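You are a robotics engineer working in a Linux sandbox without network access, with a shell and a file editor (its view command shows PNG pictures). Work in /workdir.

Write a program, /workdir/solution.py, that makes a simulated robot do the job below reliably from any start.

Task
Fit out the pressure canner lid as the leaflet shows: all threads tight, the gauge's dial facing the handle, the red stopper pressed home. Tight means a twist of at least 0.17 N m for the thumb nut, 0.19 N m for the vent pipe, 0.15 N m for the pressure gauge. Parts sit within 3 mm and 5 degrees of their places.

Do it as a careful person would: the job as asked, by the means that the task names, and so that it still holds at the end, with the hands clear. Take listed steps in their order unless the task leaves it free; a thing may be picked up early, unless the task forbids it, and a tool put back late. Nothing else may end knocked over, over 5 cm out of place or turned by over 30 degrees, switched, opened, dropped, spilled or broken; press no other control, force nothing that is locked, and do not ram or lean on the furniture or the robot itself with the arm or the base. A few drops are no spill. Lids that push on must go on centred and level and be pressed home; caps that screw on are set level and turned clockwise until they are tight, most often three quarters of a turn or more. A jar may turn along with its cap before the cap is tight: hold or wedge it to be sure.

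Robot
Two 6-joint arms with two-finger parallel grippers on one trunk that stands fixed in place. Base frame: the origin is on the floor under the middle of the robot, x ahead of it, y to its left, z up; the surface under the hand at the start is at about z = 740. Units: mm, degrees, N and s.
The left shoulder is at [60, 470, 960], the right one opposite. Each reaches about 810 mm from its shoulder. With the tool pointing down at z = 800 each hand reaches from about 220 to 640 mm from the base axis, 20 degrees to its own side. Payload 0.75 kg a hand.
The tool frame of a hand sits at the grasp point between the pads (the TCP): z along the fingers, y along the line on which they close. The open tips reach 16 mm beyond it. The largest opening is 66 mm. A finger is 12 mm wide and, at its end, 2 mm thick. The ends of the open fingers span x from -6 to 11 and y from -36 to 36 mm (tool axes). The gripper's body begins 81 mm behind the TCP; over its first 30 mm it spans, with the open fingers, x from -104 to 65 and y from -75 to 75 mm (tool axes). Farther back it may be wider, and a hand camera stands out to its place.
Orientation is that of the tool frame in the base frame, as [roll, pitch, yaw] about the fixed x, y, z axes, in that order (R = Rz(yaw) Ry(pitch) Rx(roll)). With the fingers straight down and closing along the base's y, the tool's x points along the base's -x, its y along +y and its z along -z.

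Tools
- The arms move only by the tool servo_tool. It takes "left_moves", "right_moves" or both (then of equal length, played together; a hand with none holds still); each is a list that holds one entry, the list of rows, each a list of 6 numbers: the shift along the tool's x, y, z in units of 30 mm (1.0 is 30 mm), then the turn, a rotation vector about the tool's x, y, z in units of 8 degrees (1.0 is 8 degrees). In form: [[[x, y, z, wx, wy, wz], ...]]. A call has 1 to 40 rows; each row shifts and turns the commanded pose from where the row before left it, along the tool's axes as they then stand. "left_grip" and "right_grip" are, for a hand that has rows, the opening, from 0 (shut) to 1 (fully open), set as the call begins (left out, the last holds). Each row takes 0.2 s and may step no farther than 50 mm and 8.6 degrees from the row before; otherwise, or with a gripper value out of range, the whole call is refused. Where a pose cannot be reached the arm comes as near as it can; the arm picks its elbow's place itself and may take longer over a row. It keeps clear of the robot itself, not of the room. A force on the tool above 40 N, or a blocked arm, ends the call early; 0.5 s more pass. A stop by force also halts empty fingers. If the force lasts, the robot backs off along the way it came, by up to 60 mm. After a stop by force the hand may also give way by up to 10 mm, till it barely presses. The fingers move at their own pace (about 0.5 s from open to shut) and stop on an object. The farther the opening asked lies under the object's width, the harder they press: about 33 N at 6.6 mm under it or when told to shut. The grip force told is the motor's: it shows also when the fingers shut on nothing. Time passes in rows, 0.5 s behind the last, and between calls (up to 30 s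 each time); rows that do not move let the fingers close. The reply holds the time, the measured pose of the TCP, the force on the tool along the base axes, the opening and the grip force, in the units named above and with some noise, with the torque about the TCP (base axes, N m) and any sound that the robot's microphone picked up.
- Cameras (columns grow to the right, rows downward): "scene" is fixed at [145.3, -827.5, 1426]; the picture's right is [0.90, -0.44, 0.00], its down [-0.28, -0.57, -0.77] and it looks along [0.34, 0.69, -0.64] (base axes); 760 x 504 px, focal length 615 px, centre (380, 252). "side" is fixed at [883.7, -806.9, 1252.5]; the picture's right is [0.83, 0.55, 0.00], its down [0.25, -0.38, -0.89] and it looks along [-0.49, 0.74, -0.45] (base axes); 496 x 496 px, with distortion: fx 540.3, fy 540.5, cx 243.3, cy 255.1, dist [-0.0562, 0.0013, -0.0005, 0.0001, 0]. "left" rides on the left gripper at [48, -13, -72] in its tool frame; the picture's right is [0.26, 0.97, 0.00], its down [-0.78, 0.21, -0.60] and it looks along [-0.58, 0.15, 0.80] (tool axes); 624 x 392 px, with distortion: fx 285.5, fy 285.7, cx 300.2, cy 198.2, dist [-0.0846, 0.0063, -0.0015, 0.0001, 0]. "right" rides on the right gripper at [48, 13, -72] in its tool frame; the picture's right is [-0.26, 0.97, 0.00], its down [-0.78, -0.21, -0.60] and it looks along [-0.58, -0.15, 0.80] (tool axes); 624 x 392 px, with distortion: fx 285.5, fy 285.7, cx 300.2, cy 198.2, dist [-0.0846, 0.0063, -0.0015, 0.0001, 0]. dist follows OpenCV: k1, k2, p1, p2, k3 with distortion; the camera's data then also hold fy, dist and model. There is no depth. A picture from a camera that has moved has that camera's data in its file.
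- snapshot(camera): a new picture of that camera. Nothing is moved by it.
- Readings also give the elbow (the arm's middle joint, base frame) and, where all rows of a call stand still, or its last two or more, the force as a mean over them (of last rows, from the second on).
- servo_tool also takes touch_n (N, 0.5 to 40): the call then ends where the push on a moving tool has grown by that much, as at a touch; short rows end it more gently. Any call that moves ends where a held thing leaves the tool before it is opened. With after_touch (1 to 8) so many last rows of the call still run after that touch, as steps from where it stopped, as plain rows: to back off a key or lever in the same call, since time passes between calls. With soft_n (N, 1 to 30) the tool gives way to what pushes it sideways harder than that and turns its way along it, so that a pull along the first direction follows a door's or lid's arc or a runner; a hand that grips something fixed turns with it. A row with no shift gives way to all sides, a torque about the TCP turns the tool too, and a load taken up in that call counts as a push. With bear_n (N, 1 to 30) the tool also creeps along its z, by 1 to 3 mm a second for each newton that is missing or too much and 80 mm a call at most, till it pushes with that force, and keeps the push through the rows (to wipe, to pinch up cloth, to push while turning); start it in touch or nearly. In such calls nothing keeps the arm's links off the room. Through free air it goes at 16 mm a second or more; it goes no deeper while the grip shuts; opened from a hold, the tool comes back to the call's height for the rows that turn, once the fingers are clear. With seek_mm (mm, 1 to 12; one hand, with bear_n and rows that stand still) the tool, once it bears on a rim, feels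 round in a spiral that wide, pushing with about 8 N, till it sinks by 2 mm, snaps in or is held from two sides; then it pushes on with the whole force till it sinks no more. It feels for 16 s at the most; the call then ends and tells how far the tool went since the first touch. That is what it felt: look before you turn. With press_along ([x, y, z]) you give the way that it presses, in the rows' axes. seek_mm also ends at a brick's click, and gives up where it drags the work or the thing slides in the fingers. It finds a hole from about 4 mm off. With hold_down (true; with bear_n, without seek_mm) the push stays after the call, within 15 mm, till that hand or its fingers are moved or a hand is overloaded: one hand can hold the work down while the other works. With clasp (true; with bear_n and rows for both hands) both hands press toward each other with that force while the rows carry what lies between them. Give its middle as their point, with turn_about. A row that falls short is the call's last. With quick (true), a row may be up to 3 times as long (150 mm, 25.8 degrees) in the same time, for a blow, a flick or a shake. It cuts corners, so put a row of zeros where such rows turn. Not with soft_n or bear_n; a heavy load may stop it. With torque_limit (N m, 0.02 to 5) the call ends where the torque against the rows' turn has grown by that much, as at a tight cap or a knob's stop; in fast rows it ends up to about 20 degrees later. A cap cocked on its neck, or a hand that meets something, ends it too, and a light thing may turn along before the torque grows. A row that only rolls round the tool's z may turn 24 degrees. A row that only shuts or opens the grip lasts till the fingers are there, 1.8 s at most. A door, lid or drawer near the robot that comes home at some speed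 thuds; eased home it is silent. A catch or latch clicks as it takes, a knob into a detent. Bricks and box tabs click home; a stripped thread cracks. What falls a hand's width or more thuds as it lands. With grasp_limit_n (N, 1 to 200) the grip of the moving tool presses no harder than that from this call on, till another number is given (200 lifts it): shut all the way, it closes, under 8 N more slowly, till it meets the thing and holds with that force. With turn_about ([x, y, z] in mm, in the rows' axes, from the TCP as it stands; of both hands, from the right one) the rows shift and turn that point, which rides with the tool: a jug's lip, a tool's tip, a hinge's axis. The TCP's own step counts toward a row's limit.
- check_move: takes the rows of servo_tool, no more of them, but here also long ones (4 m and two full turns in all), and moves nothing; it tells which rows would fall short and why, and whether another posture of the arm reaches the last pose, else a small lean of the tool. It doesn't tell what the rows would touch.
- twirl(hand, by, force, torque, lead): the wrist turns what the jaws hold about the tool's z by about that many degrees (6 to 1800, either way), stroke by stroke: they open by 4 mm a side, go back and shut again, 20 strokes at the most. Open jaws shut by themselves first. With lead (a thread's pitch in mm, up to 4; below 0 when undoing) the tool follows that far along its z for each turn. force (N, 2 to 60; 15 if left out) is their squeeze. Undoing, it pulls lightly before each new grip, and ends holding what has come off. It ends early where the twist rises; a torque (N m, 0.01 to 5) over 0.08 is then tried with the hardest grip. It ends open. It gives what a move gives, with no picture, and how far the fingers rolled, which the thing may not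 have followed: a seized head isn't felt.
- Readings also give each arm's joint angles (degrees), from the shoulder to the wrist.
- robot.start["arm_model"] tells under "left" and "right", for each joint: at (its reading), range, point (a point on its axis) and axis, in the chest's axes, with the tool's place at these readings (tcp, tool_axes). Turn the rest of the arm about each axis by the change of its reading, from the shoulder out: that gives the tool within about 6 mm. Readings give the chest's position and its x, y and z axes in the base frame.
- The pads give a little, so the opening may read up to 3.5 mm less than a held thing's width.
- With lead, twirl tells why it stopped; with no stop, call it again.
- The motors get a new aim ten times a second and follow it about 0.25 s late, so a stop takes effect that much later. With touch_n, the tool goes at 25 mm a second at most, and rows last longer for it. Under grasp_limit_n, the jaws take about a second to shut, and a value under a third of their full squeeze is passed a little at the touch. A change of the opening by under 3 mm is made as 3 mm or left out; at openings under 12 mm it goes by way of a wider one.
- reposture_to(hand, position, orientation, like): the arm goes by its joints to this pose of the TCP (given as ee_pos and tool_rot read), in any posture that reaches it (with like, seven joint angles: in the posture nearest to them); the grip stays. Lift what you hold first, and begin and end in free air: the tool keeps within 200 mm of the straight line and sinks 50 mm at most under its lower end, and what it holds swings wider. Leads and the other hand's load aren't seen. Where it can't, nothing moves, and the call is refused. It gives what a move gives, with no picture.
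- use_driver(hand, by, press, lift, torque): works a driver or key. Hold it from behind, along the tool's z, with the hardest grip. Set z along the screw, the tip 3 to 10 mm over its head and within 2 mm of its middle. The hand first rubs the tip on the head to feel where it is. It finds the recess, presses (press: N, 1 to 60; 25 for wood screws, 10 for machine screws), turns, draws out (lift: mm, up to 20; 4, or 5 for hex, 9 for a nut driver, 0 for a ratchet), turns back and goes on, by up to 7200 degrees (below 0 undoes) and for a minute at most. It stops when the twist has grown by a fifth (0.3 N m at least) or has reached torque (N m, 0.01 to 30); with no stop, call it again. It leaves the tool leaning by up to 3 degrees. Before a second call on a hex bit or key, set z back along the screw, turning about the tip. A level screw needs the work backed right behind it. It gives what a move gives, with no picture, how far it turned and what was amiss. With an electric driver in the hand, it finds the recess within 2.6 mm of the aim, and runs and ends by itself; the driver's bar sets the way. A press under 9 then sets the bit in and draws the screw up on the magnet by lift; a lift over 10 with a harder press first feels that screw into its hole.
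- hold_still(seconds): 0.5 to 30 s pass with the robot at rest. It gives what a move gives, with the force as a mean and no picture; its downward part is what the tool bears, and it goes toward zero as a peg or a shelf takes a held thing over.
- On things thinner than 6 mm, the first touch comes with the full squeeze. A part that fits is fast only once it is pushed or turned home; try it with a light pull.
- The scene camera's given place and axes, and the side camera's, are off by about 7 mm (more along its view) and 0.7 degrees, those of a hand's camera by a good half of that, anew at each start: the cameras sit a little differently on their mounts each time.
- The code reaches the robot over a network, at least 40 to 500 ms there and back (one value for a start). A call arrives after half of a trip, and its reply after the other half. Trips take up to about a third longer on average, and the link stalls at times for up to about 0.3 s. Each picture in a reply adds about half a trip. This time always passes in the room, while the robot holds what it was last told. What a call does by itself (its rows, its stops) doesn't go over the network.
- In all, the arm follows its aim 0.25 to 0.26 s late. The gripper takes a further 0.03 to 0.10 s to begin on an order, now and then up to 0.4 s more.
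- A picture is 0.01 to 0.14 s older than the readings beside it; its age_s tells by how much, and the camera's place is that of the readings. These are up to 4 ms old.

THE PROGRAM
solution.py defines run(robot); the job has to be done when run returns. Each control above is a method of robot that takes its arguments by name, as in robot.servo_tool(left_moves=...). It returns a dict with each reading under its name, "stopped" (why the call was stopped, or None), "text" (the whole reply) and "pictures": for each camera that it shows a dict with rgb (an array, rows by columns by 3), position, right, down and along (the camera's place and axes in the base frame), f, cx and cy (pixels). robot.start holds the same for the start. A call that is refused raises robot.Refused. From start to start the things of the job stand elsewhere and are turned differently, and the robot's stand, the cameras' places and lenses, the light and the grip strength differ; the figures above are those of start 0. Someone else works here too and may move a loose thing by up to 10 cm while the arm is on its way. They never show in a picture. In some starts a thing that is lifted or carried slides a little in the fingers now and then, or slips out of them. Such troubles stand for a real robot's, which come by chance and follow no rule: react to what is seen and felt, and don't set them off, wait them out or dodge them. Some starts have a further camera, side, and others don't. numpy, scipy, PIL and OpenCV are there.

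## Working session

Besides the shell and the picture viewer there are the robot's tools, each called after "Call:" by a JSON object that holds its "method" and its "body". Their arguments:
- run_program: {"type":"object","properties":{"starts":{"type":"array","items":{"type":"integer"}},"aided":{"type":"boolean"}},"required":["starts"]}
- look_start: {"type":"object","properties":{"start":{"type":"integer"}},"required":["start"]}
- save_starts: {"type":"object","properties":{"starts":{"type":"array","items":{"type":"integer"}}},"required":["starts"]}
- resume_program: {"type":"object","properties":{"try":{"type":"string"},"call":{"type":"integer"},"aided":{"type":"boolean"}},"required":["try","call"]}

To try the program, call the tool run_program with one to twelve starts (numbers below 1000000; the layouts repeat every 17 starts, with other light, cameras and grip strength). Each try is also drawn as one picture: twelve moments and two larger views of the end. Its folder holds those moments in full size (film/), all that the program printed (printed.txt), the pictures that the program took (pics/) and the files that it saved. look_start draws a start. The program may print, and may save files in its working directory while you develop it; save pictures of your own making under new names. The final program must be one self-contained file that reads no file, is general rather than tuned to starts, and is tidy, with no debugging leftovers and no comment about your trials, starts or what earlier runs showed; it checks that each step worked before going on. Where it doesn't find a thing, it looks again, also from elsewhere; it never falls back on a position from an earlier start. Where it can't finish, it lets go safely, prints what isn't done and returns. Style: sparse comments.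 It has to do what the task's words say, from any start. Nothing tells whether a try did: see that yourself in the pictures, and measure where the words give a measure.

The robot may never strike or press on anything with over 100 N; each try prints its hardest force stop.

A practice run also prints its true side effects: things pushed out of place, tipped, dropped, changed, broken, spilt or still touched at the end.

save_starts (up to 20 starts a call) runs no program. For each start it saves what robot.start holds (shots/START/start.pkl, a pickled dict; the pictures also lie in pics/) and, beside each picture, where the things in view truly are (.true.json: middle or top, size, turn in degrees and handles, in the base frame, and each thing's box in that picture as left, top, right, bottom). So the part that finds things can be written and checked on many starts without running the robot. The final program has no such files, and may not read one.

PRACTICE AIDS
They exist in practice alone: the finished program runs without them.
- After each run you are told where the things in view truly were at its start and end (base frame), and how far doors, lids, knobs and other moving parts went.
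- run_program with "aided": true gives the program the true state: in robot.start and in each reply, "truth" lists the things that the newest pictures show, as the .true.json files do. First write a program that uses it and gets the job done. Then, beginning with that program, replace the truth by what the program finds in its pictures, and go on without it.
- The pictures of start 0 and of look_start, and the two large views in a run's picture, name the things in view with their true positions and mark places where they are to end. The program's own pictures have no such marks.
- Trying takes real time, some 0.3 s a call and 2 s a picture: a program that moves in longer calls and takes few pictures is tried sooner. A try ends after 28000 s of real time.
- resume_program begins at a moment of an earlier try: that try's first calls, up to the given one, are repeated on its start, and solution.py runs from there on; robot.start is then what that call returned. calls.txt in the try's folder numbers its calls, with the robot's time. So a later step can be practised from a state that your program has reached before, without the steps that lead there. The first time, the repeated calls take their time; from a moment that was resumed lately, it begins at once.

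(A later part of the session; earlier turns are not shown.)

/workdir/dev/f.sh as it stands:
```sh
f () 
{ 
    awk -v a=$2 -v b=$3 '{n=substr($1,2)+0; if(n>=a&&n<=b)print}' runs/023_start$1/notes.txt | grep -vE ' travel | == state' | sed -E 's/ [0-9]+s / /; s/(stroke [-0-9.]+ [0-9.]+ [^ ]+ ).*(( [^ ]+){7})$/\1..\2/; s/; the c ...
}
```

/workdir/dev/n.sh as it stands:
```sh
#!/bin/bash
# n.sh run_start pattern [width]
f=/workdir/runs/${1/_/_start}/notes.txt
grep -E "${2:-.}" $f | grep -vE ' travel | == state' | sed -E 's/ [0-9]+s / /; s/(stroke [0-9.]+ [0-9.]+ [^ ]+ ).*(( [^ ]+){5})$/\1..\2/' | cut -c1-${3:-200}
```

```bash
cd /workdir; cat src/f_finder.py; cp -r src dev/src_023; ls runs | tail -30; df -h /workdir | tail -1
```

```text
# ---------------------------------------------------------------- finding things

# Middle and spread of each tone: logarithms of red over green, blue over green and brightness, against a middle grey.
TONES = {'table': ((-0.125, -0.02, -0.1), (0.045, 0.05, 0.35)), 'board': ((0.11, -0.25, 0), (0.08, 0.1, 0.3)),
         'steel': ((0.015, -0.015, 0.05), (0.04, 0.06, 0.35)), 'dark': ((0.02, -0.04, -1.15), (0.1, 0.11, 0.3)),
         'brass': ((0.23, -1.07, -0.45), (0.14, 0.32, 0.6)), 'blue': ((-0.55, 0.31, -0.25), (0.15, 0.1, 0.5)),
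         'red': ((1.2, -0.17, -0.7), (0.3, 0.16, 0.5))}
TONE = {name: k for k, name in enumerate(TONES)}
SLANTS = 8
CORNER, EXTENT, CELL = np.array([150.0, -720.0]), (720, 1440), 3
GRID = np.dstack(np.mgrid[:EXTENT[0]:CELL, :EXTENT[1]:CELL]) + CORNER


def level(z):
    return np.dstack([GRID, np.broadcast_to(z, GRID.shape[:2])])


def log_colour(rgb):
    red, green, blue = np.moveaxis(np.log(rgb.astype(np.float32) + 4), -1, 0)
    return np.stack([red - green, blue - green, (red + green + blue) / 3], -1)


def seen_from_above(view, points):
    pixels, offset = view.project(points), view.eye - points
    return pixels, view.shows(pixels) & (offset[..., 2] > 0.45 * np.linalg.norm(offset, axis=-1))


def middle_grey(views):
    """How a camera renders the lid's grey, which is the commonest hue beside that of the table."""
    colours = []
    for view in views:
        pixels, seen = seen_from_above(view, level(TABLE_Z)[50:200:3, ::3])
        colours.append(log_colour(sample(view.rgb, pixels))[seen])
    colours = np.vstack(colours)
    counts, reds, blues = np.histogram2d(colours[:, 0], colours[:, 1], 80, [(-0.4, 0.4)] * 2)
    pairs = ndimage.gaussian_filter(counts, 1) * (1 + np.roll(ndimage.gaussian_filter(counts, 3), (12, 2), (0, 1)))
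    row, column = np.unravel_index(pairs.argmax(), counts.shape)
    return np.array([reds[row] + 0.005, blues[column] + 0.005, np.median(colours[:, 2])])


def layers(view):
    """Per pixel, from 0 to 255: how likely each tone is, then how clear an edge of each slant is."""
    if view.layers is None:
        colour = log_colour(cv2.GaussianBlur(view.rgb, (0, 0), 0.7)) - view.model.grey
        odds = np.array([np.exp(-0.5 * (((colour - middle) / spread) ** 2).sum(2)) for middle, spread in np.float32([*TONES.values()])])
        edges = []
        for x, y, _ in np.float32([bearing(180 * k / SLANTS) for k in range(SLANTS)]):
            across, along = view.slope_y * x - view.slope_x * y, view.slope_x * x + view.slope_y * y
            energy = (across ** 2 - 3 * along ** 2).sum(2).clip(0)
            edges.append(cv2.GaussianBlur(energy / (energy + 50), (0, 0), 0.8))
        view.layers = np.uint8(255 * np.concatenate([odds / (odds.sum(0) + 0.01), edges]) * (view.clear > 0))
    return view.layers


def votes(views, z):
    """How much of each tone, and lastly of edges, the views show over each place at these heights."""
    points = level(z)
    total, count = np.zeros((len(TONES) + SLANTS, *GRID.shape[:2]), np.float32), np.zeros(GRID.shape[:2])
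    for view in views:
        pixels, seen = seen_from_above(view, points)
        column, row = np.rint(pixels[seen]).astype(int).T
        total[:, seen] += layers(view)[:, row, column]
        count += seen
    return np.concatenate([total[:len(TONES)], total[None, len(TONES):].sum(1)]) / (255 * np.maximum(count, 2))


def disc(radius):
    span = np.arange(-int(radius) - 1, int(radius) + 2)
    return np.float32(np.hypot(span[:, None], span) <= radius)


def oblong(length, width, turn, span):
    ticks = steps(span, CELL)
    along, across = np.moveaxis(np.dstack(np.meshgrid(ticks, ticks, indexing='ij')) @ rot(turn * EZ)[:2, :2], -1, 0)
    return np.float32((np.abs(along) < length / 2) & (np.abs(across) < width / 2))


def stand_out(image, inner, outer, rest):
    """The mean of an image over one mask, plus that of another image over the rim that a wider mask adds."""
    rim = outer - np.pad(inner, (len(outer) - len(inner)) // 2)
    return cv2.filter2D(np.float32(image), -1, inner / inner.sum()) + cv2.filter2D(np.float32(rest), -1, rim / rim.sum())


def match(shape, place, view, shifts=np.zeros((1, 3))):
    """How well a view shows the shape's edges and tones, for each shift of its pose."""
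    eye = apply(inverse(place), view.eye)
    points, tangents, outward, owner = outline(shape, eye)
    some = np.flatnonzero(view.shows(view.project(apply(place, points))))
    if len(some) < 8:
        return np.zeros(len(shifts))
    trust = min(1, len(some) / min(60, 0.8 * len(points)))
    some = some[np.linspace(0, len(some) - 1, min(len(some), 70)).astype(int)]
    pixels, along, out = (view.project(apply(place, points[some] + 0.1 * step)) for step in (0, tangents[some], outward[some]))
    along = unit(along - pixels)
    normals = along[:, ::-1] * [1, -1]
    normals *= np.sign((normals * (out - pixels)).sum(1, keepdims=True))
    slant = np.rint(np.arctan2(along[:, 1], along[:, 0]) * SLANTS / np.pi).astype(int) % SLANTS
    tone = np.array([TONE.get(solid.tone, -1) for solid in shape])[owner[some]]
    beyond = 2 * (points + outward)[some] - eye
    rim = np.flatnonzero((tone >= 0) & outward[some].any(1) & ~np.any([solid.hides(eye, beyond) for solid in shape], 0))
    layer = np.r_[len(TONES) + slant, tone[rim], tone[rim]]
    weight = np.r_[np.full(len(some), 1 / len(some)), np.repeat([0.5, -0.5], len(rim)) / max(len(rim), 8)]
    at = np.vstack([pixels, (pixels - 2 * normals)[rim], (pixels + 2.5 * normals)[rim]])
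    points = apply(place, points[np.r_[some, some[rim], some[rim]]])
    slopes = np.float32([(view.project(points + step) - view.project(points - step)) / 2 for step in np.eye(3)])
    column, row = (np.rint(np.float32(shifts) @ slopes[..., k] + np.float32(at[:, k])).astype(np.int32).clip(0, size - 1)
                   for k, size in enumerate(view.shape[::-1]))
    cells = (np.int32(layer) * view.shape[0] + row) * view.shape[1] + column
    return layers(view).take(cells) @ np.float32(trust * weight / 255)


def steps(reach, step):
    return np.arange(-(reach // step), reach // step + 1) * step


def lattice(*axes):
    return np.stack(np.meshgrid(*axes, indexing='ij'), -1).reshape(-1, len(axes))


def grain(views, point):
    """The step of a search that the nearest view calls for."""
    return np.clip(min(norm(view.eye - point) for view in views) / 110, 1, 2)


def best_views(views, point, count=5):
    around = point + 14 * np.array([0 * EX, EX, -EX, EY, -EY])
    views = [v for v in views if v.eye[2] > point[2] + 30 and v.shows(v.project(around)).mean() > 0.7]
    return sorted(views, key=lambda v: norm(v.eye - point) ** 2 / (v.eye[2] - point[2]))[:count]


def search(shape, places, views, reach, rise, tipping=0.3, tries=3):
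    """The pose near one of the places that fits the views best, and its score (about 1 for a clear find)."""
    if not views:
        return places[0], 0.0
    step = grain(views, apply(places[0], edge_points(shape[:1]).mean(0)))
    shifts = lattice(steps(reach, step), steps(reach, step), steps(rise, 1.5 * step))
    scores = np.array([sum(match(shape, place, view, shifts) for view in views) for place in places])
    found = []
    for k in np.argsort(-scores.max(1))[:tries]:
        start = shifted(places[k], shifts[scores[k].argmax()])
        place, share, _ = fit(shape, start, views, (4, 4, 4, tipping, tipping, 10), REACHES[2 * (tipping < 1):])
        found.append((place, share / 2 + np.mean([match(shape, place, view) for view in views])))
    return max(found, key=lambda f: f[1])


def lightness(view, place, points):
    return log_colour(sample(view.rgb, view.project(apply(place, points))))[:, 2]


def faces(view, place, point, normal):
    """How squarely a view sees a face."""
    point = apply(place, point)
    return max(0.0, unit(view.eye - point) @ place[:3, :3] @ normal - 0.3) * view.shows(view.project(point))


def printed(view, place, side):
    """From -1 to 1: whether a view shows fine dark print on a flat side of the gauge."""
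    points = lattice([11.3 * side], steps(16, 1), steps(16, 1)) + DIAL
    shade = lightness(view, place, points).reshape(33, 33)
    seen = view.shows(view.project(apply(place, points)))
    ink = (ndimage.median_filter(shade, 7) - shade).ravel()
    return np.clip(ink[seen].mean() / 0.012 - 1, -1, 1) if seen.mean() > 0.5 else 0.0


def right_way_round(kind, place, views, margin=0.0):
    """Settles what the outline leaves open: the end of a nut that has the hole, the side of a gauge that has the dial."""
    ring = np.array([bearing(angle) for angle in range(0, 360, 20)])
    if kind is NUT:
        other = place @ kind.flip
        doubt = [sum(faces(v, p, 0 * EZ, -EZ) * (lightness(v, p, 1.8 * ring).mean() - np.median(lightness(v, p, 7 * ring)) + 0.35)
                     for v in views) for p in (place, other)]
        return other if doubt[1] < doubt[0] else place
    if kind is GAUGE:
        doubt = sum(side * faces(v, place, DIAL, side * EX) * printed(v, place, side) for v in views for side in (1, -1))
        return place @ spun(180.0 * (doubt > margin))
    if kind in (WASHER, RING) and tilt(place) > 90:
        return place @ kind.flip
    return place


def search_part(kind, point, ground, views, anyhow=False):
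    """Tries a part in its attitudes on the ground, with its mark near a point. Leaning has to fit clearly better."""
    def places(attitudes):
        return [pose(np.r_[point - (r @ kind.mark)[:2], ground - (kind.points @ r[2]).min()], r) for r in attitudes]

    views, reach = best_views(views, np.r_[point, ground + 12]), 8 if kind.patch > 7 else 6
    place, score = max((search(kind.shape, places(kind.attitudes([rest])), views, reach, 9, 0.1) for rest in kind.rests),
                       key=lambda f: f[1])
    if kind is HANDLE:
        place, score = search(kind.shape, [place @ pose(y * EY) for y in steps(42, 14)], views, reach, 3, 0.1)
    other, rival = search(kind.shape, [place] + places(kind.attitudes(kind.leans)), views, reach, 9, 10, 4)
    if anyhow and max(score, rival) < kind.sure:
        attitudes = kind.attitudes(range(18, 180, 18), (0,) if kind.round else range(0, 180, 20), 2.5)
        other, rival = search(kind.shape, [other] + [shifted(p, 6 * EZ) for p in places(attitudes)], views[:3], reach, 12, 10, 12)
    if rival > score + 0.04:
        place, score = other, rival
    return right_way_round(kind, place, views), score


def fit_lid(shape, place, views, point, reach, turn):
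    """The lid's pose near an earlier one, most exact at one of its points, and the share of its fittings that were seen."""
    fittings, point, step = shape[len(LID_BODY):], apply(place, point), grain(views, apply(place, point))
    shifts = lattice(steps(reach, step), steps(reach, step), [0])
    places = np.array([turned(place, angle * EZ, point) for angle in steps(turn, 1.5 * step)])
    scores = np.array([sum(2 * match(fittings, p, view, shifts) + match(LID_BODY, p, view, shifts) for view in views) for p in places])
    found = []
    for start in [place] + [shifted(places[k], shifts[scores[k].argmax()]) for k in np.argsort(-scores.max(1))[:3]]:
        seen, share, _ = fit(shape, start, views, (4, 4, 1.5, 0.3, 0.3, 2.5), (4, 3, 2, 2, 1.5))
        found.append((seen, (share + fit(fittings, seen, views, np.full(6, 0.01), (1.5,))[1]) / 2))
    seen, share = max(found, key=lambda f: f[1])
    return shifted(upright(seen), apply(seen - upright(seen), apply(inverse(place), point))), share


def find_lid(views, ground, shape):
    steel, table = ground[TONE['steel']], ground[TONE['table']] + ground[TONE['board']]
    score = stand_out(steel, disc(125 / CELL), disc(160 / CELL), table)
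    centre = np.r_[GRID[np.unravel_index(score.argmax(), score.shape)], TABLE_Z]
    views = best_views(views, centre + LID_TOP * EZ, 8)
    if not views:
        raise Trouble('the lid is not in view')
    centre = fit(LID_BODY, pose(centre), views, (15, 15, 3, 0.3, 0.3, 0.01), (16, 12, 8, 6, 4, 3, 2))[0][:3, 3]
    place, share = fit_lid(shape, pose(centre), views, LID_TOP * EZ, 2, 180)
    note('find lid', share)
    if share < 0.4:
        raise Trouble('the lid is not recognised')
    return fit(shape, place, views, (3, 3, 3, 0.05, 0.05, 2), (3, 2, 2, 1.5))[0]


def find_boards(views, ground):
    headings, boards = np.arange(-90, 90, 3.0), []
    scores = np.array([stand_out(ground[TONE['board']], oblong(300, 220, turn, 216), oblong(340, 260, turn, 216),
                                 ground[TONE['table']]) for turn in headings])
    while scores.max() > 1.1:
        turn, *cell = np.unravel_index(scores.argmax(), scores.shape)
        centre = np.r_[GRID[tuple(cell)], BOARD_Z]
        scores[:, np.linalg.norm(GRID - centre[:2], axis=2) < 200] = 0
        boards.append(fit(BOARD, pose(centre) @ spun(headings[turn]), best_views(views, centre, 8), (6, 6, 3, 0.4, 0.4, 3))[0])
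    return boards


def patches(kind, ground, views, free):
    """Places, the likeliest first, where the views agree on a patch of the kind's tone."""
    scores = []
    for rise in {round((attitude @ kind.mark)[2] - (kind.points @ attitude[2]).min(), -1) for attitude in kind.attitudes(kind.rests)}:
        tones = votes(views, ground + rise + 2)
        image = (tones[TONE[kind.tone]] + 0.5 * tones[-1] * (kind is PIPE)) * free
        if kind is HANDLE:
            scores += [stand_out(image, oblong(138, 20, turn, 99), oblong(170, 50, turn, 99), -image) for turn in range(0, 180, 6)]
        else:
            scores.append(ndimage.gaussian_filter(image, kind.patch / CELL) - ndimage.gaussian_filter(image, 2 * kind.patch / CELL))
    best = np.max(scores, 0) * free
    peaks = np.argwhere((best == ndimage.maximum_filter(best, 7)) & (best > 0.015))
    return sorted(map(tuple, peaks), key=lambda cell: -best[cell])
014_start6
014_start8
014_start9
015_start13
015_start14
015_start15
015_start16
015_start7
016_start7
017_start7
018_start1
018_start13
018_start15
018_start7
019_start13
020_start13
021_start1
021_start13
021_start15
021_start7
022_start1
022_start13
022_start15
022_start7
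023_start0
023_start1
023_start11
023_start3
023_start5
023_start7
/dev/vda        252G  3.7G   78G   5% /
```

```bash
cd /workdir; for s in 1 0 5 11; do echo "=== $s"; dev/n.sh 023_$s 'STEP|TROUBLE|stage |drag |thread|EXAMINE|!!|put down|hand over' 150; done
```

```text
=== 1
#80 STEP handle
#113 !! stopped in row 1 (left hand): the held thing left the tool; the commanded pose is now the measured one 
#113 TROUBLE stopped in row 1 (left hand): the held thing left the tool; the commanded pose is now the measured one
#134 STEP handle
#175 EXAMINE handle 1.18 [0.4 0.2 0.0] 0.35 -0.08
#175 STEP second thumb nut
#175 stage 97 40.59 40.59 [0.8 0.1] 0.07
#192 put down thumb nut 0.86 [285.0 36.0 742.4] 0.00
#362 STEP first thumb nut
#362 stage 97 35.38 35.38 [-0.7 0.2] -0.60
#379 put down thumb nut 1.84 [285.0 36.0 742.4] 0.00
#564 EXAMINE first thumb nut 1.52 [-0.3 0.0 -0.2] 1.23 -79.91
#564 thread -95.14 False False
#564 STEP washer of the vent
#564 stage 97 29.09 29.09 [-1.5 -0.5] -0.76
#622 EXAMINE washer of the vent 1.51 [-0.1 0.6 0.2] 0.21 -105.16
#622 STEP washer of the gauge
#622 stage 97 30.94 22.79 [-60.0 0.0] 90.00
#628 drag right -4.00 16 16 0.00
#699 EXAMINE washer of the gauge 1.40 [-0.9 -0.5 0.7] 0.88 -31.01
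#699 STEP vent pipe
#699 stage 97 22.68 22.68 [-62.2 1.1] 94.18
#714 hand over vent pipe left [386.0 -35.4 840.8] (0, 0, 7.5) 0.00 104.94
#849 STEP gauge
#849 stage 97 14.71 14.71 [-64.5 0.4] 94.09
#864 hand over gauge right [375.4 -70.3 864.2] (0, 0, 46.1) 0.00 89.94
#1035 EXAMINE gauge 1.01 [-0.1 0.2 0.6] 0.67 0.43
#1035 thread 0.14 False False
#1035 STEP stopper
#1035 stage 97 7.42 7.42 [-64.5 2.6] 93.63
#1080 EXAMINE stopper 1.51 [-0.1 -0.3 1.6] 0.85 -150.11
#1090 !! None heard: snap
#1098 EXAMINE stopper 1.49 [0.2 -0.0 0.5] 1.08 -149.50
#1098 STEP regulator
#1098 stage 97 6.80 6.80 [-65.0 1.9] 93.68
#1139 EXAMINE regulator 0.87 [-0.1 -0.1 0.5] 0.47 44.64
#1139 STEP first weight ring
#1139 stage 97 6.79 6.79 [-65.1 1.8] 93.60
#1180 EXAMINE first weight ring 1.44 [0.6 -0.1 0.3] 0.05 -77.43
#1180 STEP second weight ring
#1180 stage 97 6.79 6.79 [-64.8 2.3] 93.58
#1217 EXAMINE second weight ring 1.12 [-0.2 0.0 0.5] 0.44 -150.05
#1223 drag right -4.00 16 16 0.00
#1233 !! stopped in row 5 (right hand): the arm was blocked; the commanded pose is now the measured one 
#1233 TROUBLE stopped in row 5 (right hand): the arm was blocked; the commanded pose is now the measured one
#1246 drag right -4.00 13 13 0.00
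=== 0
#80 STEP handle
#128 EXAMINE handle 1.16 [0.1 -0.3 0.0] 0.29 179.74
#128 STEP second thumb nut
#128 stage 37 66.53 66.53 [0.5 -0.0] 0.05
#147 put down thumb nut 1.07 [348.0 -45.0 737.0] 0.00
#321 STEP first thumb nut
#321 stage 37 106.90 55.28 [-30.0 -20.0] -0.00
#327 drag right -3.91 4 4 0.00
#364 hand over thumb nut left [427.1 -56.0 920.0] (0, 0, 8) 0.00 164.55
#539 STEP washer of the vent
#539 stage 145 39.09 39.09 [-32.6 -20.6] -0.52
#582 EXAMINE washer of the vent 1.56 [0.4 -0.6 0.3] 0.69 -44.80
#582 STEP washer of the gauge
#582 stage 145 95.21 30.83 [-90.0 20.0] 120.00
#588 drag right -4.00 20 20 0.00
#611 !! stopped in row 3 (right hand): the arm was blocked; the commanded pose is now the measured one 
#611 TROUBLE stopped in row 3 (right hand): the arm was blocked; the commanded pose is now the measured one
#618 STEP washer of the gauge
#618 stage 145 35.71 35.71 [-90.2 20.5] 91.56
#659 EXAMINE washer of the gauge 1.44 [-0.3 0.6 0.4] 0.64 179.16
#659 STEP vent pipe
#659 stage 145 31.38 31.38 [-90.4 20.1] 97.28
#674 hand over vent pipe left [421.5 -35.4 840.8] (0, 0, 7.5) 0.00 104.74
#810 STEP gauge
#810 stage 145 22.93 22.93 [-94.4 19.8] 95.49
#825 hand over gauge right [366.9 -70.2 837.4] (0, 0, 46.1) 0.00 90.59
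#1011 EXAMINE gauge 1.09 [-0.1 -0.8 0.1] 0.99 1.32
#1011 thread 1.13 False False
#1011 STEP stopper
#1011 stage 145 66.24 6.80 [-90.0 20.0] -150.00
#1017 drag right -4.00 13 13 0.00
#1044 drag right -4.00 2 2 0.00
#1060 drag right -4.00 2 2 0.00
#1076 drag right -4.00 2 2 0.00
#1135 EXAMINE stopper 1.57 [-0.4 -0.0 1.6] 0.88 -119.92
#1158 EXAMINE stopper 1.58 [-0.1 -0.0 1.7] 0.51 -119.96
#1158 STEP regulator
#1158 stage 145 6.74 6.74 [-88.2 17.6] -146.29
#1199 EXAMINE regulator 1.08 [0.2 0.3 0.6] 0.30 107.46
#1199 STEP first weight ring
#1199 stage 145 7.24 7.24 [-88.2 17.5] -146.47
#1243 EXAMINE first weight ring 1.31 [-0.3 -0.2 0.2] 1.29 103.83
#1243 STEP second weight ring
#1243 stage 145 7.13 7.13 [-87.8 17.8] -146.32
#1285 EXAMINE second weight ring 1.14 [-0.4 -0.1 0.4] 0.92 27.79
#1291 drag right -3.97 23 23 0.00
#1301 !! stopped in row 5 (right hand): the arm was blocked; the commanded pose is now the measured one 
#1301 TROUBLE stopped in row 5 (right hand): the arm was blocked; the commanded pose is now the measured one
#1314 drag right -3.96 20 20 0.00
=== 5
#80 STEP handle
#95 hand over handle left [399.6 -26.7 844.2] (0, 0, 27.5) 45.00 75.66
#152 EXAMINE handle 1.31 [0.2 0.2 0.3] 0.10 179.86
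#152 STEP second thumb nut
#152 stage 193 35.91 27.58 [-90.0 40.0] -150.00
#160 drag right -3.94 25 25 0.00
#180 !! stopped in row 10 (right hand): the arm was blocked; the commanded pose is now the measured one 
#180 TROUBLE stopped in row 10 (right hand): the arm was blocked; the commanded pose is now the measured one
#187 STEP second thumb nut
#187 stage 193 30.91 30.91 [-96.1 43.5] 4.54
#348 STEP first thumb nut
#348 stage 229 35.36 24.91 [-90.0 40.0] 120.00
#354 drag right -3.99 18 18 0.00
#390 drag right -4.00 7 7 0.00
#419 drag right -4.00 3 3 0.00
#440 drag right -4.00 3 3 0.00
#461 drag right -4.00 3 3 0.00
#482 drag right -4.00 3 3 0.00
#655 STEP washer of the gauge
#655 stage 217 24.42 24.42 [-94.6 46.0] 129.48
#694 EXAMINE washer of the gauge 1.43 [-0.9 -0.1 0.6] 0.96 -74.84
#694 STEP washer of the vent
#694 stage 205 24.47 24.47 [-93.6 45.7] 129.56
#733 EXAMINE washer of the vent 1.43 [0.2 -0.9 0.2] 0.45 0.02
#733 STEP vent pipe
#733 stage 217 24.44 24.44 [-94.2 46.0] 129.62
#748 hand over vent pipe left [377.7 10.9 872.3] (0, 0, 7.5) 0.00 119.20
#871 STEP gauge
#871 stage 193 16.83 16.83 [-92.3 41.4] 130.96
#886 hand over gauge right [387.9 -9.0 854.1] (0, 0, 46.1) 0.00 74.41
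#1041 EXAMINE gauge 1.03 [-0.1 0.0 0.1] 0.15 14.98
#1041 thread 15.53 False True
#1282 TROUBLE the gauge is not seen on its thread
#1288 STEP gauge
#1294 EXAMINE gauge 0.20 [0.7 -0.5 8.3] 2.45 -15.16
#1300 EXAMINE gauge 0.17 [-0.2 -0.3 12.0] 0.70 -15.78
#1312 TROUBLE the gauge is not in its place
#1318 STEP gauge
#1318 stage 217 7.97 7.97 [-99.7 47.6] 135.53
#1409 hand over gauge left [384.7 -35.5 872.6] (0, 0, 7) 180.00 89.04
#1430 hand over gauge right [380.0 -38.0 890.1] (0, 0, 46.1) 0.00 179.74
#1587 EXAMINE gauge 1.07 [-0.0 0.0 0.1] 0.15 -11.69
#1587 thread 4.28 False True
#1850 TROUBLE the gauge is not seen on its thread
#1856 STEP gauge
#1864 EXAMINE gauge 0.19 [-0.1 -0.9 12.1] 0.94 38.62
#1874 EXAMINE gauge 0.18 [-0.5 -0.7 10.9] 0.92 39.96
#1888 TROUBLE the gauge is not in its place
#1894 STEP gauge
#1894 stage 157 24.57 15.10 [-90.0 20.0] 60.00
#1902 drag right -4.00 12 12 0.00
#1933 drag right -4.00 2 2 0.00
#1953 drag right -4.00 3 3 0.00
#1975 drag right -4.00 2 2 0.00
#1995 drag right -4.00 2 2 0.00
#2015 drag right -4.00 2 2 0.00
#2042 hand over gauge left [385.2 -5.3 854.2] (0, 0, 46.1) 0.00 75.15
#2197 EXAMINE gauge 1.00 [0.4 -0.2 0.5] 0.40 0.90
#2197 thread 4.86 False False
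#2197 STEP stopper
#2197 stage 193 7.96 7.96 [-89.3 20.5] 49.48
#2248 EXAMINE stopper 1.51 [0.6 -0.5 1.7] 0.65 -15.30
#2262 !! None heard: snap
#2270 EXAMINE stopper 1.53 [-0.1 0.0 0.9] 0.44 -14.89
#2270 STEP regulator
#2270 stage 193 8.01 8.01 [-88.8 20.7] 49.20
#2308 EXAMINE regulator 1.03 [-0.3 -0.6 1.0] 0.28 -178.79
#2308 STEP first weight ring
#2308 stage 193 7.48 7.48 [-89.0 20.9] 49.48
#2349 EXAMINE first weight ring 1.22 [-0.1 -0.3 1.0] 0.46 89.86
#2349 STEP second weight ring
#2349 stage 193 7.19 7.19 [-89.3 20.5] 49.15
#2391 EXAMINE second weight ring 1.12 [-0.3 0.1 1.1] 0.57 43.22
#2399 drag right -3.90 13 13 0.00
#2408 !! stopped in row 7 (right hand): the arm was blocked; the commanded pose is now the measured one 
#2408 TROUBLE stopped in row 7 (right hand): the arm was blocked; the commanded pose is now the measured one
#2421 drag right -3.90 13 13 0.00
#2432 !! stopped in row 5 (right hand): the arm was blocked; the commanded pose is now the measured one 
#2432 TROUBLE stopped in row 5 (right hand): the arm was blocked; the commanded pose is now the measured one
#2449 drag right -3.90 10 10 0.00
=== 11
#80 STEP handle
#97 hand over handle left [473.7 -50.9 843.1] (0, -30, 27.5) 45.00 74.67
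#146 EXAMINE handle 1.26 [0.7 0.7 0.1] 1.20 -179.84
#146 STEP second thumb nut
#146 stage 121 52.73 52.73 [0.3 0.2] -0.02
#167 put down thumb nut 0.93 [366.0 0.0 739.7] 0.00
#192 put down thumb nut 1.10 [402.0 -216.0 739.7] 0.00
#371 EXAMINE second thumb nut 1.44 [0.0 -0.1 -0.1] 1.12 73.39
#371 thread -151.67 False False
#371 STEP first thumb nut
#371 stage 121 96.82 41.64 [-120.0 20.0] 90.00
#377 drag right -3.77 20 20 0.00
#428 hand over thumb nut left [404.6 -31.1 920.0] (0, 0, 8) 0.00 179.50
#449 put down thumb nut 0.68 [357.0 -27.0 775.9] 0.00
#630 EXAMINE first thumb nut 1.32 [0.3 0.5 0.6] 0.79 2.67
#630 thread -117.43 False False
#630 STEP washer of the gauge
#630 stage 121 35.12 35.12 [-122.2 14.3] 90.15
#670 EXAMINE washer of the gauge 1.41 [0.1 0.3 0.7] 0.32 163.86
#670 STEP washer of the vent
#670 stage 121 34.62 34.62 [-122.6 13.8] 90.62
#724 EXAMINE washer of the vent 1.36 [-0.1 -0.2 0.3] 0.86 -164.82
#724 STEP vent pipe
#724 stage 121 30.01 30.01 [-122.0 14.0] 89.92
#741 hand over vent pipe left [399.2 -34.1 839.7] (0, 0, 7.5) 0.00 89.64
#867 STEP gauge
#867 stage 121 22.44 22.44 [-126.8 10.0] 88.57
#885 hand over gauge right [392.7 -73.0 837.8] (0, 0, 46.1) 0.00 104.92
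#1073 EXAMINE gauge 0.94 [0.1 -0.2 0.2] 0.59 -144.13
#1073 thread -143.28 False True
#1221 TROUBLE the gauge does not face the handle
#1225 STEP gauge
#1375 EXAMINE gauge 1.09 [-0.3 -0.2 0.1] 0.50 148.79
#1375 thread 5.59 False True
#1542 TROUBLE the gauge does not face the handle
#1546 STEP gauge
#1689 EXAMINE gauge 1.04 [-0.3 0.2 0.2] 0.39 -0.08
#1689 thread 4.93 False False
#1689 STEP stopper
#1689 stage 121 10.02 10.02 [-171.3 13.4] 108.74
#1706 hand over stopper left [378.5 -50.5 892.1] (0, 0, 13.5) 165.00 147.95
#1728 hand over stopper right [381.7 -50.5 892.0] (0, 0, 13.5) 30.00 146.19
#1749 hand over stopper left [378.5 -50.5 892.1] (0, 0, 13.5) 165.00 147.49
#1770 hand over stopper right [381.7 -50.5 892.0] (0, 0, 13.5) 30.00 145.97
#1817 EXAMINE stopper 1.37 [-0.1 0.2 2.0] 0.65 -43.97
#1828 !! None heard: snap
#1836 EXAMINE stopper 1.30 [0.0 -0.5 1.3] 0.55 -43.59
#1836 STEP regulator
#1836 stage 121 6.87 6.87 [-172.4 13.4] 108.79
#1877 EXAMINE regulator 0.95 [-0.3 0.1 1.1] 0.55 105.86
#1877 STEP first weight ring
#1877 stage 121 6.87 6.87 [-172.3 13.2] 108.79
#1916 EXAMINE first weight ring 1.21 [0.3 -0.4 1.1] 1.02 147.87
#1916 STEP second weight ring
#1916 stage 121 6.59 6.59 [-172.4 13.2] 109.36
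#1954 EXAMINE second weight ring 1.04 [0.4 -0.2 0.4] 3.40 -106.30
#1960 drag right -3.81 25 25 0.00
#1976 TROUBLE a pose is beyond the reach of the right arm
#1992 drag right -3.75 14 14 15.00
```

```bash
cd /workdir; . dev/f.sh; f 1 622 660; echo; f 1 1217 1280; echo; f 5 348 505 | grep -v ' lid '
```

```text
#622 lid 0.63 [-1.2 -1.2 3.0] 0.01
#622 EXAMINE washer of the vent 1.51 [-0.1 0.6 0.2] 0.21 -105.16
#622 STEP washer of the gauge
#622 stage 97 30.94 22.79 [-60.0 0.0] 90.00
#628 lid 0.71 [0.4 0.1 0.2] 0.04
#628 drag right -4.00 16 16 0.00
#631 lid 0.73 [-0.0 0.1 -0.2] 0.09
#634 shut [0.4 -0.5 -0.5] 21.10 21
#635   dragged [-1.6 0.7 0.0] -1.30 1.39 21.10
#636   dragged [-0.4 0.9 0.0] -1.69 1.35 21.10
#637   dragged [-0.5 0.4 0.0] -1.38 0.86 21.10
#638   dragged [0.6 0.2 0.0] -0.76 0.55 21.10
#639   dragged [0.8 -0.0 0.0] -0.54 0.18 21.10
#640   dragged [2.4 -1.9 0.0] -8.92 1.98 22.90
#641   dragged [1.1 -3.1 0.0] -23.92 1.29 27.30
#642   dragged [2.0 0.1 0.0] -1.40 0.92 27.30
#643   dragged [2.8 -1.1 0.0] -2.54 0.49 27.60
#644   dragged [2.2 -0.8 0.0] 1.29 0.41 27.60
#645   dragged [1.8 -0.5 0.0] -0.59 0.43 27.60
#646   dragged [0.4 -0.1 0.0] -1.58 0.14 27.60
#647   dragged [-2.1 -1.3 0.0] 0.14 0.47 27.60
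#648   dragged [-1.7 -1.3 0.0] -2.24 0.41 27.60
#649   dragged [-0.3 -0.3 0.0] -1.03 0.14 27.60
#658 lid 0.68 [-2.5 0.6 -0.2] 5.20

#1217 lid 0.67 [-0.5 -0.1 -0.2] 0.15
#1217 EXAMINE second weight ring 1.12 [-0.2 0.0 0.5] 0.44 -150.05
#1223 lid 0.69 [-0.3 -0.2 -0.1] 0.26
#1223 drag right -4.00 16 16 0.00
#1226 lid 0.63 [-0.0 0.1 -0.1] 0.14
#1229 shut [-0.1 0.5 0.0] 21.10 21
#1230   dragged [-0.7 0.9 0.0] 7.50 0.44 22.10
#1231   dragged [-1.7 0.7 0.0] 21.45 0.14 26.00
#1232   dragged [-1.4 2.3 0.0] 19.32 0.14 29.10
#1233 !! stopped in row 5 (right hand): the arm was blocked 
#1233 TROUBLE stopped in row 5 (right hand): the arm was blocked
#1246 lid 0.64 [-0.3 -1.7 0.2] 15.98
#1246 drag right -4.00 13 13 0.00
#1249 lid 0.69 [-0.1 0.1 -0.2] 0.23
#1254 shut [0.7 0.2 -0.4] 21.10 21
#1255   dragged [-0.4 1.0 0.0] 7.77 0.42 22.10
#1256   dragged [-2.2 1.9 0.0] 20.93 0.15 25.70
#1257   dragged [-3.4 1.5 0.0] 14.63 0.13 28.60
#1258   dragged [-4.1 0.9 0.0] 5.42 0.36 28.90
#1259   dragged [-4.2 1.2 0.0] 3.27 0.30 29.40
#1260   dragged [-4.3 1.1 0.0] 3.11 0.36 29.40
#1261   dragged [-0.1 0.1 0.0] 0.67 0.10 29.40
#1262   dragged [21.7 -11.2 0.0] -21.77 2.83 24.40
#1263   dragged [8.9 -8.3 0.0] -20.43 1.35 21.30
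#1264   dragged [16.8 -10.9 0.0] -1.20 1.19 22.10
#1265   dragged [2.5 -11.0 0.0] -1.26 1.38 22.10
#1266   dragged [2.3 -4.2 0.0] -1.27 0.50 21.60
#1279 lid 0.60 [-2.0 -8.0 -0.6] 5.82

#348 STEP first thumb nut
#348 stage 229 35.36 24.91 [-90.0 40.0] 120.00
#354 drag right -3.99 18 18 0.00
#362 shut [-0.5 0.0 -0.8] 20.90 21
#363   dragged [3.1 1.1 0.0] -7.79 0.47 22.00
#364   dragged [1.5 -2.3 0.0] -4.06 0.25 22.80
#365   dragged [1.3 -3.0 0.0] -11.75 0.65 24.70
#366   dragged [0.3 -0.9 0.0] -5.05 0.16 26.20
#367   dragged [0.4 -0.7 0.0] -1.66 0.12 26.20
#368   dragged [1.4 -1.1 0.0] -4.64 0.30 27.00
#369   dragged [-0.7 1.2 0.0] -4.16 0.13 28.10
#370   dragged [-0.5 0.2 0.0] -0.29 0.06 27.70
#371   dragged [-0.9 0.7 0.0] -1.28 0.02 28.10
#372   dragged [-0.4 0.4 0.0] -1.01 0.03 27.70
#373   dragged [0.0 -0.1 0.0] -4.10 0.10 28.10
#374   dragged [-1.6 -0.4 0.0] -1.60 0.13 28.10
#375   dragged [-1.5 0.1 0.0] -3.31 0.08 28.10
#376   dragged [0.5 -1.3 0.0] -0.02 0.24 28.10
#377   dragged [0.0 -0.6 0.0] 0.18 0.15 28.10
#378   dragged [36.6 -24.7 0.0] 28.90 3.12 21.30
#379   dragged [24.2 -15.6 0.0] -7.03 2.68 24.30
#390 drag right -4.00 7 7 0.00
#402 shut [-0.9 0.6 -0.3] 20.90 21
#403   dragged [5.3 -2.2 0.0] -1.12 1.90 20.90
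#404   dragged [-12.8 8.3 0.0] -0.01 2.36 20.90
#405   dragged [-4.2 2.0 0.0] -0.21 1.35 20.90
#406   dragged [-1.2 -0.4 0.0] 7.07 1.56 21.70
#407   dragged [0.1 -1.6 0.0] 9.69 1.17 23.20
#408   dragged [1.2 -1.4 0.0] 17.77 0.92 27.00
#419 drag right -4.00 3 3 0.00
#427 shut [-0.6 -0.4 -0.2] 20.90 21
#428   dragged [0.4 0.2 0.0] 5.84 0.13 21.70
#429   dragged [-0.5 0.7 0.0] 12.46 0.08 23.90
#440 drag right -4.00 3 3 0.00
#448 shut [-0.9 -0.3 -0.4] 20.90 21
#449   dragged [1.0 -0.6 0.0] 4.41 0.14 21.30
#450   dragged [-0.2 -0.1 0.0] 10.57 0.21 23.60
#461 drag right -4.00 3 3 0.00
#469 shut [0.1 -0.4 -0.5] 20.90 21
#470   dragged [0.8 0.4 0.0] 4.00 0.33 21.30
#471   dragged [-0.6 1.1 0.0] 9.13 0.34 22.80
#482 drag right -4.00 3 3 0.00
#494 shut [-2.5 -0.8 1.1] 20.90 21
#495   dragged [0.2 0.6 0.0] 4.05 0.58 21.30
#496   dragged [-0.3 1.6 0.0] 10.34 0.38 23.20
```

```bash
cd /workdir; . dev/f.sh; f 11 1073 1260 | grep -E 'pull|regrip|TROUBLE|thread|insert|  on|stroke|down' ; echo; f 5 1200 1300 | grep -E 'pull|regrip|TROUBLE|thread|insert|  on|stroke|down'; echo;  dev/n.sh 023_7 'STEP|TROUBLE|stage |drag |thread|EXAMINE|!!|put down|hand over' 150 | tail -62
```

```text
#1073 thread -143.28 False True
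#1076 regrip 0.70 [-0.1 0.0 0.0] 0.24
#1087 pull [-0.7 -0.4 1.6] [-7.7 -9.8 -16.2]
#1094 regrip 0.74 [0.0 -0.1 1.0] 0.16
#1107 pull [-2.9 0.3 0.2] [-5.3 -7.2 -13.4]
#1114 regrip 0.69 [-0.1 -0.0 1.1] -1.49
#1127 pull [-0.7 -0.8 2.8] [-11.5 -17.5 -15.9]
#1134 regrip 0.72 [0.2 -0.2 0.8] 0.09
#1145 pull [-1.1 -0.7 2.5] [-10.6 -14.7 -15.2]
#1152 regrip 0.69 [0.1 0.2 0.1] -0.49
#1163 pull [-3.0 -0.3 0.3] [-2.5 -2.8 -13.8]
#1170 regrip 0.71 [-0.0 -0.1 0.9] 0.01
#1183 pull [-1.9 -0.4 1.3] [-7.3 -10.7 -13.3]
#1190 regrip 0.66 [0.1 0.1 1.3] -1.21
#1203 pull [-2.5 -1.0 2.5] [-9.2 -12.8 -16.6]
#1210 regrip 0.75 [-0.0 -0.0 1.0] -0.61
#1221 pull [-0.3 -0.0 6.6] [1.5 1.8 -6.8]
#1221 TROUBLE the gauge does not face the handle
#1238 insert gauge 0 [-0.9 1.2 4.3] [-1.1 0.8 0.8] [-0.7 0.5 0.5] [0.2 -0.0 -2.7] [0.2 -0.0 -2.7] [-4.1 -6.7 4.2]
#1239   on [0.6 0.0 1.0] 0.12 143.19
#1243 stroke 0.48 53.00 1395:0.00 1350:0.03 1305:0.05 1286:0.06
#1245 pull [0.0 -1.1 3.1] [1.0 0.8 -13.3]
#1252 regrip 0.72 [-0.0 0.1 0.8] -0.25

#1202 pull [-0.8 1.8 1.8] [2.9 -2.8 -7.4]
#1209 regrip 0.64 [-0.0 -0.1 0.2] -0.48
#1220 pull [-1.2 1.1 2.4] [0.5 -0.5 -6.9]
#1227 regrip 0.72 [-0.1 -0.1 0.2] -0.84
#1239 pull [-0.7 1.2 2.4] [3.6 -3.4 -8.0]
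#1246 regrip 0.68 [-0.1 0.0 0.4] 0.27
#1257 pull [-0.7 1.6 2.6] [4.4 -4.5 -7.4]
#1264 regrip 0.73 [-0.0 0.0 0.5] 0.17
#1275 pull [-0.7 0.7 1.7] [4.5 -4.5 -6.0]
#1282 regrip 0.05 [0.0 -0.0 -0.1] 1.10
#1282 TROUBLE the gauge is not seen on its thread

#80 STEP handle
#127 EXAMINE handle 1.28 [0.2 -0.4 0.3] 0.65 179.70
#127 STEP first thumb nut
#127 stage 109 39.43 39.43 [0.6 -0.2] -0.06
#299 STEP second thumb nut
#299 stage 109 41.63 32.47 [-90.0 0.0] -0.00
#307 drag left -3.99 8 8 0.00
#499 STEP washer of the vent
#499 stage 109 29.25 29.25 [-93.8 -0.0] 1.45
#546 EXAMINE washer of the vent 1.54 [0.7 -0.4 0.7] 0.45 134.84
#546 STEP washer of the gauge
#546 stage 109 29.28 29.28 [-93.5 -1.0] 1.32
#591 EXAMINE washer of the gauge 1.53 [-0.1 -0.6 0.8] 0.66 44.99
#591 STEP vent pipe
#591 stage 109 29.24 29.24 [-93.0 -0.1] 1.39
#608 hand over vent pipe left [382.3 26.4 847.0] (0, 0, 7.5) 0.00 105.25
#722 STEP gauge
#722 stage 109 21.46 21.46 [-94.7 -2.5] 2.15
#737 hand over gauge right [389.3 -1.8 825.4] (0, 0, 46.1) 0.00 89.63
#904 EXAMINE gauge 1.11 [0.4 0.1 0.4] 0.45 -4.69
#904 thread -5.33 False True
#1081 !! stopped in row 2 (left hand): the held thing left the tool; the commanded pose is now the measured one 
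#1081 TROUBLE stopped in row 2 (left hand): the held thing left the tool; the commanded pose is now the measured one
#1088 STEP gauge
#1174 TROUBLE the lid is no longer where it was
#1176 STEP gauge
#1260 TROUBLE the lid is no longer where it was
#1262 STEP gauge
#1346 TROUBLE the lid is no longer where it was
#1348 STEP gauge
#1432 TROUBLE the lid is no longer where it was
#1434 STEP gauge
#1518 TROUBLE the lid is no longer where it was
#1520 STEP gauge
#1604 TROUBLE the lid is no longer where it was
#1606 STEP gauge
#1690 TROUBLE the lid is no longer where it was
#1692 STEP gauge
#1776 TROUBLE the lid is no longer where it was
#1778 STEP gauge
#1862 TROUBLE the lid is no longer where it was
#1870 drag left -3.95 9 9 0.00
```

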